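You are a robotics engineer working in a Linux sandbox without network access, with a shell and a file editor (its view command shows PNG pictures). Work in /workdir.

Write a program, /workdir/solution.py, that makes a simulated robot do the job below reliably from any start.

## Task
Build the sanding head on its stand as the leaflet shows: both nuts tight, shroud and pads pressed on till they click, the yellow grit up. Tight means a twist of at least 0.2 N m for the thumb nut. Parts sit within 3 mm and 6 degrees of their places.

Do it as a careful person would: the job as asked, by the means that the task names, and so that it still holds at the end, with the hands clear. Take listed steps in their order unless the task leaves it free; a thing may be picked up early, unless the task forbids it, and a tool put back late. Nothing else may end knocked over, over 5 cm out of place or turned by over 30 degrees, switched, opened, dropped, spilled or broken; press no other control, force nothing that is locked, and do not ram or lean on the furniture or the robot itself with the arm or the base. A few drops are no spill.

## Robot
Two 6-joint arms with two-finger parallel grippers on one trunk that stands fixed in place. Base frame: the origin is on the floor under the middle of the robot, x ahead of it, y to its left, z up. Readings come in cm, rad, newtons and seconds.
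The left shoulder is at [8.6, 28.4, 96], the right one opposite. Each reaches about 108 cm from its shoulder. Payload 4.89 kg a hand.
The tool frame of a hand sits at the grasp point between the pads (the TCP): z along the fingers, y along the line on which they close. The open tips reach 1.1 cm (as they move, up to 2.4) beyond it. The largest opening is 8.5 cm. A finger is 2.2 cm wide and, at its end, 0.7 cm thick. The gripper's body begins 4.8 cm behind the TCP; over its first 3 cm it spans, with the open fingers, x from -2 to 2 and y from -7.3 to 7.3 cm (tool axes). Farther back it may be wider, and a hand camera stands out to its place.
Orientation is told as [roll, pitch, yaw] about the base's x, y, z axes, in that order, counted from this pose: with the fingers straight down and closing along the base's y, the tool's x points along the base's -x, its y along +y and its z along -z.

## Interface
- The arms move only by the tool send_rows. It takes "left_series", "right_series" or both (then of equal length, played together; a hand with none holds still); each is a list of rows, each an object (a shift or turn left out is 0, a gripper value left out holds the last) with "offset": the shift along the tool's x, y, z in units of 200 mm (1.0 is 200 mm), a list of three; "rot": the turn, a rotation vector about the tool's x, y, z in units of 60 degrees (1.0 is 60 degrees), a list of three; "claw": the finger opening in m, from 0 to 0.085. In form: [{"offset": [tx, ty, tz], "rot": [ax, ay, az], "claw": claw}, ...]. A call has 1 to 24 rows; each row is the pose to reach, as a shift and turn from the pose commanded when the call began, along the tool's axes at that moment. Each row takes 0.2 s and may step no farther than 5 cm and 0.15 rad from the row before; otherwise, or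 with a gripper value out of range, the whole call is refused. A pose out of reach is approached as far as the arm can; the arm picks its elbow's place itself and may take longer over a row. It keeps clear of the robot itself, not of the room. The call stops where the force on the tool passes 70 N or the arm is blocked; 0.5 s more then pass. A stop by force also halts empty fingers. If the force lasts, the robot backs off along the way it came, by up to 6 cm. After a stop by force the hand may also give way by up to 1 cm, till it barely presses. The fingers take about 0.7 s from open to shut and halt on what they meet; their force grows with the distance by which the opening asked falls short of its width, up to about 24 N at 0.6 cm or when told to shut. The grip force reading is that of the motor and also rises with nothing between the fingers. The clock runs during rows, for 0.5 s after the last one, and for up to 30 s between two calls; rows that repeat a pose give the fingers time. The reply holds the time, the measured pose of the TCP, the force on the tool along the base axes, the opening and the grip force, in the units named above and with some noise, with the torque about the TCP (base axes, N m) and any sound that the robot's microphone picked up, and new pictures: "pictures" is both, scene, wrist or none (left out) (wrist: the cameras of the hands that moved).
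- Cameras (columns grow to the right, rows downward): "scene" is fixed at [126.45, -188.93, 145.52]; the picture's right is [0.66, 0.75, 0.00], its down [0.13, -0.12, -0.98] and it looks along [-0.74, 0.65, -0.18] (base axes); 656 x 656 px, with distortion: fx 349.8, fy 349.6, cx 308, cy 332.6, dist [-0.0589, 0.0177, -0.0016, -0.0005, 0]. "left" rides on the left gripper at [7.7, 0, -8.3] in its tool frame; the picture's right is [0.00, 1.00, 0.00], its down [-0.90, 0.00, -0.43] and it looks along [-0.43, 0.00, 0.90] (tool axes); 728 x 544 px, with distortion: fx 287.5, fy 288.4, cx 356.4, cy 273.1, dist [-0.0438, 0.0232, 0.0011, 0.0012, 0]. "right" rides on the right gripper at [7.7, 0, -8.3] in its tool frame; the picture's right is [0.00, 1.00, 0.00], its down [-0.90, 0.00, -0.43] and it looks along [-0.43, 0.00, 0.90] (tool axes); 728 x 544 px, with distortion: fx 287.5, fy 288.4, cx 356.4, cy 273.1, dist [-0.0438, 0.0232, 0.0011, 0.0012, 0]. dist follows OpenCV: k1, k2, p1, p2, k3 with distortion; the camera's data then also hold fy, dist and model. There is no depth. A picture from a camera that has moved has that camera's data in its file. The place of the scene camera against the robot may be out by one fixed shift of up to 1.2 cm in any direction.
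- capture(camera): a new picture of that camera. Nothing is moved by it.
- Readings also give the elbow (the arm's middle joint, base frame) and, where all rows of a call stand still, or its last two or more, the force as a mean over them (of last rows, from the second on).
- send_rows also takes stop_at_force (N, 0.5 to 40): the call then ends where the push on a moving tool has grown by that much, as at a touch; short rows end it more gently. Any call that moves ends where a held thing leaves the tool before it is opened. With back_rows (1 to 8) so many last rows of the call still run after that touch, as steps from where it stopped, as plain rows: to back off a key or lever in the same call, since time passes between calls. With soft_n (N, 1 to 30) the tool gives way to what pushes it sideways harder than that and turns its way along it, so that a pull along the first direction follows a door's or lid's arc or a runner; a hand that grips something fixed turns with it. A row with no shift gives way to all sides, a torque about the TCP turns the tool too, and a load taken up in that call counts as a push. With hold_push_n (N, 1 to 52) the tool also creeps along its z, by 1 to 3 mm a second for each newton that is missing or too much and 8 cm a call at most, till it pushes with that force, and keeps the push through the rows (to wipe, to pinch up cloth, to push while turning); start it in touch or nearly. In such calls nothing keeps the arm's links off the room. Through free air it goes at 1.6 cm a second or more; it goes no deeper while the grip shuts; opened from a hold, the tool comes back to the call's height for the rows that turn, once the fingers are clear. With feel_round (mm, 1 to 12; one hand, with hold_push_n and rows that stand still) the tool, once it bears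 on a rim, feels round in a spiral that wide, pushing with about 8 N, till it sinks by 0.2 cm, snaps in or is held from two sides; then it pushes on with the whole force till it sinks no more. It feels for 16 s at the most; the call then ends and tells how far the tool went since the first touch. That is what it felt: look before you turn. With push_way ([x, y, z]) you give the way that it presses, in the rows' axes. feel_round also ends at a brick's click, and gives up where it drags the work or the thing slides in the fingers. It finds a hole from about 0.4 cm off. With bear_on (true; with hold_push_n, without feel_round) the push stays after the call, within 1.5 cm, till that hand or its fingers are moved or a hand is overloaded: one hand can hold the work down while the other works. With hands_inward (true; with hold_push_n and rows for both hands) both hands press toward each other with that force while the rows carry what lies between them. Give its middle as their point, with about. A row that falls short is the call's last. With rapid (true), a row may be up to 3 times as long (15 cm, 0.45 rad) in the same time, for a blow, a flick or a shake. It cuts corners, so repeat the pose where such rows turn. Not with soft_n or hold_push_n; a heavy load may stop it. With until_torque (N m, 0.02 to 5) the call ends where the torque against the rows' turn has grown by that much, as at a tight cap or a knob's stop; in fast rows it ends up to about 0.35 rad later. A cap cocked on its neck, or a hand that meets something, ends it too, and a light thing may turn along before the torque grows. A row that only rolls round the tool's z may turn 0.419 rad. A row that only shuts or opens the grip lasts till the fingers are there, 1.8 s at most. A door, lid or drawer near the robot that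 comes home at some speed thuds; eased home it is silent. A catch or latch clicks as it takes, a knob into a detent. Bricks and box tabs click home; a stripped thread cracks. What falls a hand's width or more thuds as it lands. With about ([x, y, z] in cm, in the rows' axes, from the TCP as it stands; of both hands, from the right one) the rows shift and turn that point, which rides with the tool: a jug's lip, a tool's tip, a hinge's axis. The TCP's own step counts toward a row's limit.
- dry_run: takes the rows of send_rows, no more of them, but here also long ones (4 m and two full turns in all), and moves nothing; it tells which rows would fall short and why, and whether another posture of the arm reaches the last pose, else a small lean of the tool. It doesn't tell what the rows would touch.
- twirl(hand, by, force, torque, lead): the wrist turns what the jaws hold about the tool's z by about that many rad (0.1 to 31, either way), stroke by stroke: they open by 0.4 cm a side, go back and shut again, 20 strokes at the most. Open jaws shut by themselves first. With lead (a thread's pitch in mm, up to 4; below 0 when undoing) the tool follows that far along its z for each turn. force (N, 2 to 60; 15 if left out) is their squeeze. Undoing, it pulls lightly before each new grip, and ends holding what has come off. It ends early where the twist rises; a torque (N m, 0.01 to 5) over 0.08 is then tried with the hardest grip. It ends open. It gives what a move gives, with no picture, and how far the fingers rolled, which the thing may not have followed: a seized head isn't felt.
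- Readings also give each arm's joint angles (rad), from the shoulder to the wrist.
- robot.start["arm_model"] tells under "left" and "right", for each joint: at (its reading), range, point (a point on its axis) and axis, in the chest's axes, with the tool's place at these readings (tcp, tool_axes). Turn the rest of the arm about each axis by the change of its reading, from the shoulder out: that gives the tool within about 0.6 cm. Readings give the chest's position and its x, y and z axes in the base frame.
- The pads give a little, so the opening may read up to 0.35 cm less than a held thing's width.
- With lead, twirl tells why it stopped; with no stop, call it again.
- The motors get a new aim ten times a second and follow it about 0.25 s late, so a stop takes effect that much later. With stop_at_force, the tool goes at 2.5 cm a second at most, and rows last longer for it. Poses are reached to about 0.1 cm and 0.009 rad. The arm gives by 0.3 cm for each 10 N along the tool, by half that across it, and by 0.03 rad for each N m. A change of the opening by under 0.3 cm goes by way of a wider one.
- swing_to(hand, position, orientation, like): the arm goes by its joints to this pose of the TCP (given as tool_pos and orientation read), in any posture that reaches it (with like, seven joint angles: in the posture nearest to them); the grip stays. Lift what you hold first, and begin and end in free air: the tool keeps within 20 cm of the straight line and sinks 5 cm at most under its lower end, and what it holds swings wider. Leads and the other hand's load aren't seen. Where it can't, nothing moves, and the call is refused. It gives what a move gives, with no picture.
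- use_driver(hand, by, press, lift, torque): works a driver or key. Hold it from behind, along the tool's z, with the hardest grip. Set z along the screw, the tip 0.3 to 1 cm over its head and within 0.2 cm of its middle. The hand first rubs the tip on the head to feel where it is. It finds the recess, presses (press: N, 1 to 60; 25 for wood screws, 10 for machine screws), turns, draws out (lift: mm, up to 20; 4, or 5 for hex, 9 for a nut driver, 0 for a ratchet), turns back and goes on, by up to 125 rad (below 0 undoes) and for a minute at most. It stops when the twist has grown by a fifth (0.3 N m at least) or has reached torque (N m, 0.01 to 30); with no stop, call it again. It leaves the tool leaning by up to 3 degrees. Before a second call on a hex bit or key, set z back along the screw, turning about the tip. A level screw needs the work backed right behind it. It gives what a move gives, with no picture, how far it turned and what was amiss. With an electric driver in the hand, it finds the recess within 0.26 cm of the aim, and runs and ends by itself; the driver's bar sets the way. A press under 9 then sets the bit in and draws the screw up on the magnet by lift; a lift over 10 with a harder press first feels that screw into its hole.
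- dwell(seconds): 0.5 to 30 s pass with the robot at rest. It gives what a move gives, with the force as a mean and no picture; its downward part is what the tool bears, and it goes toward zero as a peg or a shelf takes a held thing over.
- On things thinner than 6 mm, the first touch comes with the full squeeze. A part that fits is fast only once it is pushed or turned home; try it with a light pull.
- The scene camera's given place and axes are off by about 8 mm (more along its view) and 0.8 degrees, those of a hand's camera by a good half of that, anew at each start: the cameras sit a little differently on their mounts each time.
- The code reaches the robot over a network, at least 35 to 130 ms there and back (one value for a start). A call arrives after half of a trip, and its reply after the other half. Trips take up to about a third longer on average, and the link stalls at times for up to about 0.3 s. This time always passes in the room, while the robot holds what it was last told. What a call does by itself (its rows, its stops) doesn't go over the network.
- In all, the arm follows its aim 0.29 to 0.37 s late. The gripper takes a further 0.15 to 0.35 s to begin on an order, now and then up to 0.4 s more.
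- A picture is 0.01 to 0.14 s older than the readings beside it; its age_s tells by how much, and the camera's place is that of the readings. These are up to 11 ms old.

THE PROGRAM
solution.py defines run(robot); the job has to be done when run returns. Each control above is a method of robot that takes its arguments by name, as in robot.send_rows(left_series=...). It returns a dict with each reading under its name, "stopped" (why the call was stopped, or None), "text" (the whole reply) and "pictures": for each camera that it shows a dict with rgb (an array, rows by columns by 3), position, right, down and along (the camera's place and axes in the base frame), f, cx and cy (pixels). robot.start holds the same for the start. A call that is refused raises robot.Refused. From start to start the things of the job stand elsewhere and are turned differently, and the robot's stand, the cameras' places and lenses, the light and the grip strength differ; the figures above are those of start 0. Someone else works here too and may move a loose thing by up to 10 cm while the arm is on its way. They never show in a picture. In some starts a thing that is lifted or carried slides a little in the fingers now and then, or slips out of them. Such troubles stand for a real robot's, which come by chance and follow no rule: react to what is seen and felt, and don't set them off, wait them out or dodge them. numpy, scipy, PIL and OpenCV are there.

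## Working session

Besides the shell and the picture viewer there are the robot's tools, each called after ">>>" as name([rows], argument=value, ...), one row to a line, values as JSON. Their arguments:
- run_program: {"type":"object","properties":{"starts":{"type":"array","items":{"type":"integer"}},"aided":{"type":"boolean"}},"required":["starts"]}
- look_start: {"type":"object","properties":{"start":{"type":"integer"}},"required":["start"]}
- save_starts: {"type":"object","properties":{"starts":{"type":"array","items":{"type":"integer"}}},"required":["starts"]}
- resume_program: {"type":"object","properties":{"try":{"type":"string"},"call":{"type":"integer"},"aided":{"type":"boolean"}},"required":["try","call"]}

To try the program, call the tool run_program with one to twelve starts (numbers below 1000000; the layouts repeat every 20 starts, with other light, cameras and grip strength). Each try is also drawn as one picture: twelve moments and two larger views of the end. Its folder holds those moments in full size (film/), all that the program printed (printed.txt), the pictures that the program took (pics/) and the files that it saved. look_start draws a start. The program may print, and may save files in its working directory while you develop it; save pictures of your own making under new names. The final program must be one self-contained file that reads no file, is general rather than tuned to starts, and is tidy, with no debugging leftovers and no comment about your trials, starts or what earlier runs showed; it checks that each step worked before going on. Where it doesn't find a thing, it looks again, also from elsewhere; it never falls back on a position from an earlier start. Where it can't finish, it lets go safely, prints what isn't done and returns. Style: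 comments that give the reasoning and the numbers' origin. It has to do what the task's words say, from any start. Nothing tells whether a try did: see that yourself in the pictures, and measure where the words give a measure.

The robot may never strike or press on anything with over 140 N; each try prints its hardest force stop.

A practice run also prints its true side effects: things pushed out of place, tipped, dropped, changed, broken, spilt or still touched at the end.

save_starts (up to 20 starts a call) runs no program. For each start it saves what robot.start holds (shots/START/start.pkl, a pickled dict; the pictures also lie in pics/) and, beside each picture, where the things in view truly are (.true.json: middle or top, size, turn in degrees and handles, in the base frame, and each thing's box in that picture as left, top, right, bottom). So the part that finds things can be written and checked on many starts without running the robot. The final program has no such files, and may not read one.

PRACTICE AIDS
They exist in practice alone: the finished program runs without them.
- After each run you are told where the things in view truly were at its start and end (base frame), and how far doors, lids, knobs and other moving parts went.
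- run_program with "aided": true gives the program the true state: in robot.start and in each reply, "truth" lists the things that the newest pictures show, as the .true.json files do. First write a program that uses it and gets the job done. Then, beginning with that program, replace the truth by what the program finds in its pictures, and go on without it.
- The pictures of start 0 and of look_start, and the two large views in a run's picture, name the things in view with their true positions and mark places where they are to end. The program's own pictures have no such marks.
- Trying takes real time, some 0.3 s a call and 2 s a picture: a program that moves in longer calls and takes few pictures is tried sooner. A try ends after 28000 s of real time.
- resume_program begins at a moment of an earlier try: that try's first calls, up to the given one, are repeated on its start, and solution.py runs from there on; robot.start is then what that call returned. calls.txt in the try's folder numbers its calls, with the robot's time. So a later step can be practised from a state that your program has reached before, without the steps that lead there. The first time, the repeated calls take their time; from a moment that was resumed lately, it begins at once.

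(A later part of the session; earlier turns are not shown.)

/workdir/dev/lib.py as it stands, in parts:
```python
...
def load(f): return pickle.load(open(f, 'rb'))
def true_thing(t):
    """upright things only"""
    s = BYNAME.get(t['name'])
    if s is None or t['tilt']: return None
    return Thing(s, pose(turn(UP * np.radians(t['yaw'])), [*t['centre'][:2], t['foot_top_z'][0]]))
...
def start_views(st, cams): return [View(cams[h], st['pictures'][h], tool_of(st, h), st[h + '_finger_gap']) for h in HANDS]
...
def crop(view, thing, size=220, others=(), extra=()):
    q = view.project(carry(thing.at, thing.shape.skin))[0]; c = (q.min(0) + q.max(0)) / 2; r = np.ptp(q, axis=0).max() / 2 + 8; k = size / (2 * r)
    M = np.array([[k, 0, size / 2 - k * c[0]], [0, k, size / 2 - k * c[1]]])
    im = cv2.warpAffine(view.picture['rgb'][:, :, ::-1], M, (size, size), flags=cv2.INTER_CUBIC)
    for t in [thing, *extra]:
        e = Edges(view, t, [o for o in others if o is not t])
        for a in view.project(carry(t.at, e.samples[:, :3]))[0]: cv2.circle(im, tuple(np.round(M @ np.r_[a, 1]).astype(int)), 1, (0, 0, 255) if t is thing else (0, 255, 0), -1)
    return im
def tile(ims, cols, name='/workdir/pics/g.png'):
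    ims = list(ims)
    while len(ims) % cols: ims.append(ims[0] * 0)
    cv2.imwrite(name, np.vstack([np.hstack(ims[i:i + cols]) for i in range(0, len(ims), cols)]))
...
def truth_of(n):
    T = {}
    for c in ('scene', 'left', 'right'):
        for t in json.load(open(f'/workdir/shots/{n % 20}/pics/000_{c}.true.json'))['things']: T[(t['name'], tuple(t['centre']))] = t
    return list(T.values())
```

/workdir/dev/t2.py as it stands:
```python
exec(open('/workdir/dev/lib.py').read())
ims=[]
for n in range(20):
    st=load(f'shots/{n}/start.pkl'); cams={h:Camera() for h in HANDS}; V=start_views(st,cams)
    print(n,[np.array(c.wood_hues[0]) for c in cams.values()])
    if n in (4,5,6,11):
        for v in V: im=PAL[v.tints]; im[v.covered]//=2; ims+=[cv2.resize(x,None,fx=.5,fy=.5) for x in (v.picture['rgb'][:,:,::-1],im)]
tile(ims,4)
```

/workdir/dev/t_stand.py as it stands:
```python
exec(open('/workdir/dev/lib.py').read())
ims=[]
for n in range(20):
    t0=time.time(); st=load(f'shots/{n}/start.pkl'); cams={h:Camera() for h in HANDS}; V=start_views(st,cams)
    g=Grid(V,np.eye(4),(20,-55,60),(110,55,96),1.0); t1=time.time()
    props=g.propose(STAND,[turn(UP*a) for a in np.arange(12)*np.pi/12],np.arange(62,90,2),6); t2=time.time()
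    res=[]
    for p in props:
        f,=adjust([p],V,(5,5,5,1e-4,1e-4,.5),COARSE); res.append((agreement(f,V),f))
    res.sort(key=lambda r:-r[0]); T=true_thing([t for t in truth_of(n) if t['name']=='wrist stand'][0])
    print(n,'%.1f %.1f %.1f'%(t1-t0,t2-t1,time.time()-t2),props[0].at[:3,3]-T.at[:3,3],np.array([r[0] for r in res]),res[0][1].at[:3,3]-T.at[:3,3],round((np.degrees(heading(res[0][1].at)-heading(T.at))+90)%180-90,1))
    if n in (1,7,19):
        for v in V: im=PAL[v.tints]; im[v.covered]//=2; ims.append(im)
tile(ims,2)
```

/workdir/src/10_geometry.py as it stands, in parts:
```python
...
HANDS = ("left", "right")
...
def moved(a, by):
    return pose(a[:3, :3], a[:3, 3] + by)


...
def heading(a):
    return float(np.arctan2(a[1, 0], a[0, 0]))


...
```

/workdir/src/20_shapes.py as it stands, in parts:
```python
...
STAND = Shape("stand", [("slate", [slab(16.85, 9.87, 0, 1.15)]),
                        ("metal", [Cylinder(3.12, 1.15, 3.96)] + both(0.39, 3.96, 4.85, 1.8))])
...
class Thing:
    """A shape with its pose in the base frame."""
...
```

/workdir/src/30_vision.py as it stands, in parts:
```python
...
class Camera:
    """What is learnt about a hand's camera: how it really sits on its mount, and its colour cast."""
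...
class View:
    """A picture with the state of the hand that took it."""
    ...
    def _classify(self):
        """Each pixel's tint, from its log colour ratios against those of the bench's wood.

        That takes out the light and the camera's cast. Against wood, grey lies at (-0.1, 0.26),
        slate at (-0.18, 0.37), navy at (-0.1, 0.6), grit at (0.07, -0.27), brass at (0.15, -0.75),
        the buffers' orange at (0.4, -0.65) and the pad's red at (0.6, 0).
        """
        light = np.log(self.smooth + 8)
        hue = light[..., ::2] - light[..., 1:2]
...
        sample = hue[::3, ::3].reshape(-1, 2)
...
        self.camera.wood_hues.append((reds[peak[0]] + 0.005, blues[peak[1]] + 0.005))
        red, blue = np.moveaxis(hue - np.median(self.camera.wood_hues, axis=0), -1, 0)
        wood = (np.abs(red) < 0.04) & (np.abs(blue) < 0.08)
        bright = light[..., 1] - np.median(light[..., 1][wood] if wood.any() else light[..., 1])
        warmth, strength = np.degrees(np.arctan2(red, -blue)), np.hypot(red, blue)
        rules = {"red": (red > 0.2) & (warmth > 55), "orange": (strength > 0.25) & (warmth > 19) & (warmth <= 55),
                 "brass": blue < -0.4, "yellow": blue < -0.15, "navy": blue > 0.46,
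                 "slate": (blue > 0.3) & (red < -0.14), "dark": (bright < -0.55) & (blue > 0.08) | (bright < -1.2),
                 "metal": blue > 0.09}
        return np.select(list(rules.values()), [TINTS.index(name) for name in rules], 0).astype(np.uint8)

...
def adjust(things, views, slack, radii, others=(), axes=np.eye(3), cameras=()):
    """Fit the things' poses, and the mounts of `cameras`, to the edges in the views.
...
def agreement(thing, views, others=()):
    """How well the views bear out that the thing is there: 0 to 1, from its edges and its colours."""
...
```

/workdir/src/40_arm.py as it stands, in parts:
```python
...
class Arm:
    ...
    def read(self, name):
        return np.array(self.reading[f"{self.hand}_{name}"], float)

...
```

View /workdir/pics/g.png

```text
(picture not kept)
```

```bash
cd /workdir; python3 - <<'EOF'
s=open('src/30_vision.py').read()
old=s[s.index("        sample = hue[::3, ::3]"):s.index("        red, blue = np.moveaxis")]
new='''        # The wood is the warmest hue that fills a good part of the picture; floor and paper are cooler.
        sample = hue[::3, ::3].reshape(-1, 2)
        counts, reds, blues = np.histogram2d(*sample.T, bins=(50, 80), range=((-0.1, 0.4), (-0.8, 0)))
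        counts = ndimage.uniform_filter(ndimage.gaussian_filter(counts, 1), 7) * 49 / len(sample)
        peaks = np.argwhere((counts == ndimage.maximum_filter(counts, 11)) & (counts >= min(0.06, counts.max())))
        peak = peaks[peaks[:, 1].argmin()]
        self.camera.wood_hues.append((reds[peak[0]] + 0.005, blues[peak[1]] + 0.005))
'''
s=s.replace(old,new)
open('src/30_vision.py','w').write(s)
EOF
python3 dev/t2.py; python3 dev/t_stand.py
```

```text
0 [array([ 0.105, -0.365]), array([ 0.135, -0.375])]
1 [array([ 0.105, -0.325]), array([ 0.085, -0.325])]
2 [array([ 0.145, -0.335]), array([ 0.135, -0.335])]
3 [array([ 0.145, -0.325]), array([ 0.075, -0.275])]
4 [array([ 0.145, -0.345]), array([ 0.165, -0.415])]
5 [array([ 0.165, -0.435]), array([ 0.135, -0.395])]
6 [array([ 0.155, -0.365]), array([ 0.155, -0.385])]
7 [array([ 0.105, -0.345]), array([ 0.115, -0.325])]
8 [array([ 0.095, -0.325]), array([ 0.125, -0.355])]
9 [array([ 0.145, -0.365]), array([ 0.105, -0.365])]
10 [array([ 0.065, -0.305]), array([ 0.155, -0.375])]
11 [array([ 0.135, -0.375]), array([ 0.115, -0.375])]
12 [array([ 0.135, -0.345]), array([ 0.135, -0.345])]
13 [array([ 0.125, -0.355]), array([ 0.135, -0.365])]
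14 [array([ 0.105, -0.295]), array([ 0.225, -0.365])]
15 [array([ 0.085, -0.315]), array([ 0.075, -0.315])]
16 [array([ 0.085, -0.295]), array([ 0.115, -0.285])]
17 [array([ 0.115, -0.305]), array([ 0.105, -0.315])]
18 [array([ 0.125, -0.345]), array([ 0.125, -0.355])]
19 [array([ 0.065, -0.305]), array([ 0.115, -0.345])]
0 0.2 2.5 0.2 [ 0.4   -0.4    0.375] [0.554 0.553 0.553 0.154 0.05  0.044] [ 0.22  -0.41  -0.213] -0.1
1 0.1 3.0 0.2 [-0.7    0.8    0.375] [0.562 0.561 0.56  0.223 0.135 0.135] [-0.137  0.442 -0.794] 0.0
2 0.1 3.3 0.2 [-1.1    0.3    0.375] [0.681 0.68  0.68  0.075 0.067 0.   ] [-0.756 -0.066  0.791] -0.2
3 0.1 2.9 0.2 [-1.2    0.2    0.375] [0.556 0.556 0.555 0.046 0.036 0.034] [-0.475  0.196  0.576] 0.9
4 0.1 2.9 0.2 [-0.1    0.2    2.375] [0.588 0.586 0.578 0.024 0.017 0.   ] [0.158 0.087 1.054] 0.0
5 0.1 2.9 0.2 [-0.1    0.1    0.375] [0.524 0.523 0.519 0.112 0.    0.   ] [ 0.601 -0.752 -0.226] -0.2
6 0.1 3.0 0.2 [0.    0.2   0.375] [0.527 0.526 0.407 0.025 0.019 0.005] [ 0.228 -0.198  0.677] -0.2
7 0.1 2.6 0.2 [-0.6    0.8    0.375] [0.496 0.495 0.458 0.07  0.05  0.044] [ 0.56   0.433 -0.14 ] 0.3
8 0.1 2.7 0.2 [-0.6   -0.2    0.375] [0.523 0.479 0.475 0.042 0.004 0.   ] [-0.545  0.091  1.133] -0.6
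9 0.1 3.1 0.2 [-1.2    0.2    0.375] [0.611 0.611 0.608 0.086 0.    0.   ] [-0.025 -0.412 -0.313] 0.0
10 0.1 2.6 0.2 [0.4   0.6   0.375] [0.485 0.422 0.397 0.075 0.023 0.008] [ 0.804 -0.179 -0.699] 0.4
11 0.1 2.5 0.2 [-0.7   -1.3    0.375] [0.401 0.258 0.246 0.095 0.044 0.022] [-0.75  -0.464  0.474] -0.1
12 0.1 2.8 0.2 [0.    0.2   0.375] [0.727 0.725 0.725 0.024 0.022 0.   ] [ 0.206  0.128 -1.009] -0.0
13 0.1 2.5 0.2 [ 0.3   -0.3    0.375] [0.616 0.612 0.611 0.03  0.029 0.019] [ 0.385 -0.096  0.088] -0.3
14 0.1 2.6 0.2 [-0.6   -0.2    0.375] [0.394 0.384 0.262 0.041 0.031 0.007] [-0.427 -0.393  1.042] 0.2
15 0.1 2.4 0.2 [-0.6    0.7    0.375] [0.585 0.583 0.583 0.072 0.023 0.013] [0.165 0.159 0.338] 0.0
16 0.1 2.2 0.2 [-0.7    0.7    0.375] [0.524 0.451 0.446 0.04  0.037 0.01 ] [-0.459  0.098  0.254] 0.4
17 0.1 2.5 0.2 [-1.1    0.3    0.375] [0.639 0.638 0.638 0.048 0.029 0.017] [-0.529  0.235  0.181] -0.4
18 0.1 2.4 0.2 [-1.2    0.2    0.375] [0.275 0.181 0.156 0.048 0.022 0.015] [-0.479  0.43  -0.314] -0.1
19 0.1 2.5 0.2 [ 1.    -0.5    0.375] [0.581 0.58  0.58  0.575 0.558 0.505] [ 0.676 -0.217 -0.516] 0.2
```

```bash
cd /workdir; cat > dev/t_cal.py <<'EOF'
exec(open('/workdir/dev/lib.py').read())
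def dataset(d):
    n=int(d.split('start')[-1]); st=load(f'/workdir/shots/{n%20}/start.pkl'); cams={h:Camera() for h in HANDS}; V0=start_views(st,cams)
    raw=[load(f) for f in sorted(glob.glob(d+'/v*.pkl'))]
    return n,cams,V0,[View(cams[v['hand']],v['pic'],v['tool'],v['gap']) for v in raw]
DS=[d for d in sorted(glob.glob('/workdir/runs/01[01]_start*'),key=lambda d:int(d.split('start')[-1])) if not d.endswith(('010_start3','010_start19'))]
if __name__=='__main__':
  for d in DS:
    n,cams,V0,V=dataset(d); T=true_thing([t for t in truth_of(n) if t['name']=='wrist stand'][0]); t0=time.time()
    s=Thing(STAND,moved(T.at,np.random.default_rng(n).uniform(-.8,.8,3)))
    far=[v for v in V if np.linalg.norm(v.at[:3,3]-s.middle)>33]+V0
    s,=adjust([s],far,(3,3,3,1e-4,1e-4,.5),COARSE,cameras=list(cams.values()))
    s,=adjust([s],V+V0,(3,3,3,1e-4,1e-4,.5),(14,12,10,8,6,5,4,3,3,2,2,2),cameras=list(cams.values()))
    each=np.array([adjust([s],[v],SLIDING,FINE)[0].at[:2,3]-s.at[:2,3] for v in V])
    print(n,'%.1fs'%(time.time()-t0),s.at[:3,3]-T.at[:3,3],'%.2f'%np.degrees(heading(s.at)-heading(T.at)),'agree %.2f min %.2f'%(agreement(s,V),min(agreement(s,[v]) for v in V)),'single',np.abs(each).max().round(3),cams['left'].correction,cams['right'].correction)
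    pickle.dump((s.at,{h:c.correction for h,c in cams.items()}),open(f'/tmp/w/cal{n}.pkl','wb'))
EOF
mkdir -p /tmp/w; python3 dev/t_cal.py
```

```text
0 0.6s [-0.083 -0.027 -0.031] 0.06 agree 0.77 min 0.67 single 0.071 [ 0.195  0.007  0.753  0.004 -0.011 -0.001] [ 0.221 -0.106 -0.538 -0.    -0.    -0.003]
1 0.5s [-0.019  0.046  0.006] 0.04 agree 0.76 min 0.69 single 0.072 [-0.365  0.414 -0.169  0.    -0.006  0.002] [-0.229  0.578  0.147  0.002  0.009 -0.001]
2 0.6s [-0.076 -0.012 -0.027] 0.03 agree 0.76 min 0.68 single 0.06 [ 0.242  0.391  0.009  0.003  0.003 -0.003] [ 0.027  0.24   1.214 -0.001  0.002  0.001]
3 0.6s [ 0.014 -0.018 -0.024] 0.13 agree 0.76 min 0.64 single 0.06 [-0.012  0.002  0.331 -0.009  0.002 -0.002] [-0.085 -0.249  0.784 -0.002 -0.001  0.009]
4 0.6s [0.051 0.049 0.031] 0.03 agree 0.76 min 0.55 single 0.083 [ 0.254  0.011 -0.55   0.007  0.004 -0.001] [-0.061 -0.486  0.53  -0.    -0.003 -0.002]
8 0.6s [ 0.002  0.102 -0.004] 0.04 agree 0.76 min 0.63 single 0.063 [ 0.451  0.363 -0.355 -0.006  0.005 -0.002] [ 0.144  0.287  1.297 -0.003  0.001 -0.011]
9 0.5s [ 0.007 -0.08   0.028] 0.09 agree 0.76 min 0.62 single 0.084 [-0.122  0.188  0.302  0.004  0.001 -0.001] [ 0.076  0.034  0.106 -0.005  0.009  0.001]
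10 0.6s [-0.069 -0.089  0.006] 0.09 agree 0.75 min 0.62 single 0.107 [ 0.326 -0.168 -0.662  0.007 -0.009  0.004] [0.069 0.287 0.274 0.003 0.    0.001]
14 0.6s [-0.114  0.107  0.019] 0.07 agree 0.76 min 0.61 single 0.1 [-0.097  0.657 -0.448 -0.014  0.005  0.003] [ 0.217 -0.461  0.06  -0.007 -0.009  0.002]
15 0.6s [-0.079  0.095 -0.073] 0.03 agree 0.77 min 0.68 single 0.063 [-0.035 -0.284  0.328  0.005 -0.001  0.   ] [-0.265 -0.04   0.737  0.004  0.005  0.   ]
16 0.6s [ 0.013 -0.002 -0.025] 0.09 agree 0.79 min 0.65 single 0.079 [-0.001 -0.131  0.406  0.004 -0.001 -0.007] [-0.163  0.258  0.134  0.    -0.004  0.005]
17 0.6s [0.056 0.074 0.004] 0.04 agree 0.76 min 0.66 single 0.075 [ 0.239  0.472  0.103  0.003 -0.003 -0.006] [-0.049  0.256  0.295 -0.005 -0.002 -0.001]
18 0.6s [-0.023  0.059 -0.048] -0.02 agree 0.74 min 0.61 single 0.096 [-0.221 -0.657  0.278 -0.     0.004 -0.001] [-0.205  0.598  0.162 -0.007  0.006  0.011]
19 0.6s [-0.043  0.061 -0.031] 0.04 agree 0.74 min 0.58 single 0.07 [ 0.263 -0.301 -0.92   0.    -0.001  0.007] [-0.401 -0.049 -0.28  -0.001  0.004 -0.007]
```

```bash
cd /workdir; cat > dev/t3.py <<'EOF'
__name__='x'; exec(open('/workdir/dev/t_cal.py').read())
ims=[]
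for d in DS:
    n,cams,V0,V=dataset(d); at,cor=load(f'/tmp/w/cal{n}.pkl'); s=Thing(STAND,at)
    for h in HANDS: cams[h].correction=cor[h]
    T=true_thing([t for t in truth_of(n) if t['name']=='wrist stand'][0])
    each=np.array([adjust([s],[v],SLIDING,FINE)[0].at[:2,3]-s.at[:2,3] for v in V])
    o=[]
    for h in HANDS:
        vs=[v for v in V if v.camera is cams[h]]
        f,=adjust([s],vs,(3,3,3,1e-4,1e-4,.5),(4,3,2,2,2),cameras=[cams[h]]); o.append(f.at[:3,3]-T.at[:3,3])
        e=np.array([adjust([f],[v],SLIDING,FINE)[0].at[:2,3]-f.at[:2,3] for v in vs]); o.append(np.round(np.linalg.norm(e,axis=1)*100).astype(int))
    print(n,*o,np.round(np.linalg.norm(each,axis=1)*100).astype(int))
    if n in(14,): ims+=[crop(v,f,480) for v in vs[:6]]
tile(ims,3)
EOF
python3 dev/t3.py
```

```text
0 [-0.114 -0.002 -0.023] [2 1 0 2 2 5 4] [-0.042 -0.051 -0.05 ] [1 1 1 6 3 4 2] [2 2 2 2 5 8 3 1 3 5 3 4 6 5]
1 [0.014 0.096 0.025] [3 2 0 1 7 1] [-0.042  0.012 -0.006] [1 3 0 2 1 0] [3 3 7 1 2 7 2 5 4 6 1 4]
2 [-0.08   0.054 -0.054] [1 2 1 1 2 1] [-0.069 -0.042 -0.001] [2 3 0 5 2 4 3] [1 4 8 6 3 2 2 4 1 3 2 6 5]
3 [ 0.043 -0.023 -0.015] [3 2 1 1 5 2] [-0.002 -0.006 -0.078] [2 4 2 3 2 3 0] [3 1 2 1 2 5 3 4 2 7 4 3 2]
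4 [0.086 0.03  0.037] [3 2 1 3 4 1] [ 0.038  0.082 -0.035] [2 2 1 5 2 2 1] [ 2  2  5  3  2  4  2  1  2 10  2  2  4]
8 [ 0.073  0.114 -0.035] [3 3 1 1 4 1] [-0.021  0.106 -0.035] [3 5 1 3 1 2 0] [3 2 5 3 3 8 1 5 3 7 3 3 2]
9 [-0.026 -0.102  0.064] [2 2 0 3 7 2] [ 0.039 -0.06   0.013] [1 4 0 6 2 3 2] [1 2 2 4 9 1 1 5 3 3 1 1 5]
10 [-0.102 -0.067  0.004] [1 2 1 5 3 5 2] [-0.011 -0.097 -0.064] [2 3 1 3 2 6 2] [ 2  5  3  4  5  9  3  0  7  6  1  3 12  2]
14 [-0.06   0.142 -0.006] [2 1 1 2 3 0] [-0.131  0.099 -0.04 ] [2 2 1 7 1 6 3] [ 1  1  7  1  2  4  5  1  2 12  1 11  1]
15 [-0.041  0.126 -0.075] [0 0 1 3 2 4 1] [-0.091  0.079 -0.095] [2 2 1 3 2 4 2] [1 2 6 1 1 2 5 6 1 3 3 3 6 2]
16 [ 0.006 -0.015 -0.026] [0 2 0 2 2 0] [ 0.022  0.006 -0.028] [1 2 1 9 3 4 2] [1 2 1 3 3 1 3 1 2 8 2 3 2]
17 [0.084 0.052 0.007] [2 4 1 2 8 4] [ 0.051  0.095 -0.037] [1 2 1 8 2 2 1] [ 4  2  3  2  6  7  3  1  2 10  2  2  3]
18 [ 0.029  0.085 -0.048] [1 1 0 1 1 1] [-0.058  0.044 -0.089] [1 3 1 1 1 6 3] [ 1  2  5  1  4  6  0  2  6  7  1 10  1]
19 [ 0.017  0.071 -0.032] [2 4 1 3 3 5 2] [-0.079  0.056 -0.046] [2 4 1 3 2 3 2] [3 5 6 2 1 4 8 2 4 4 8 2 7 2]
```

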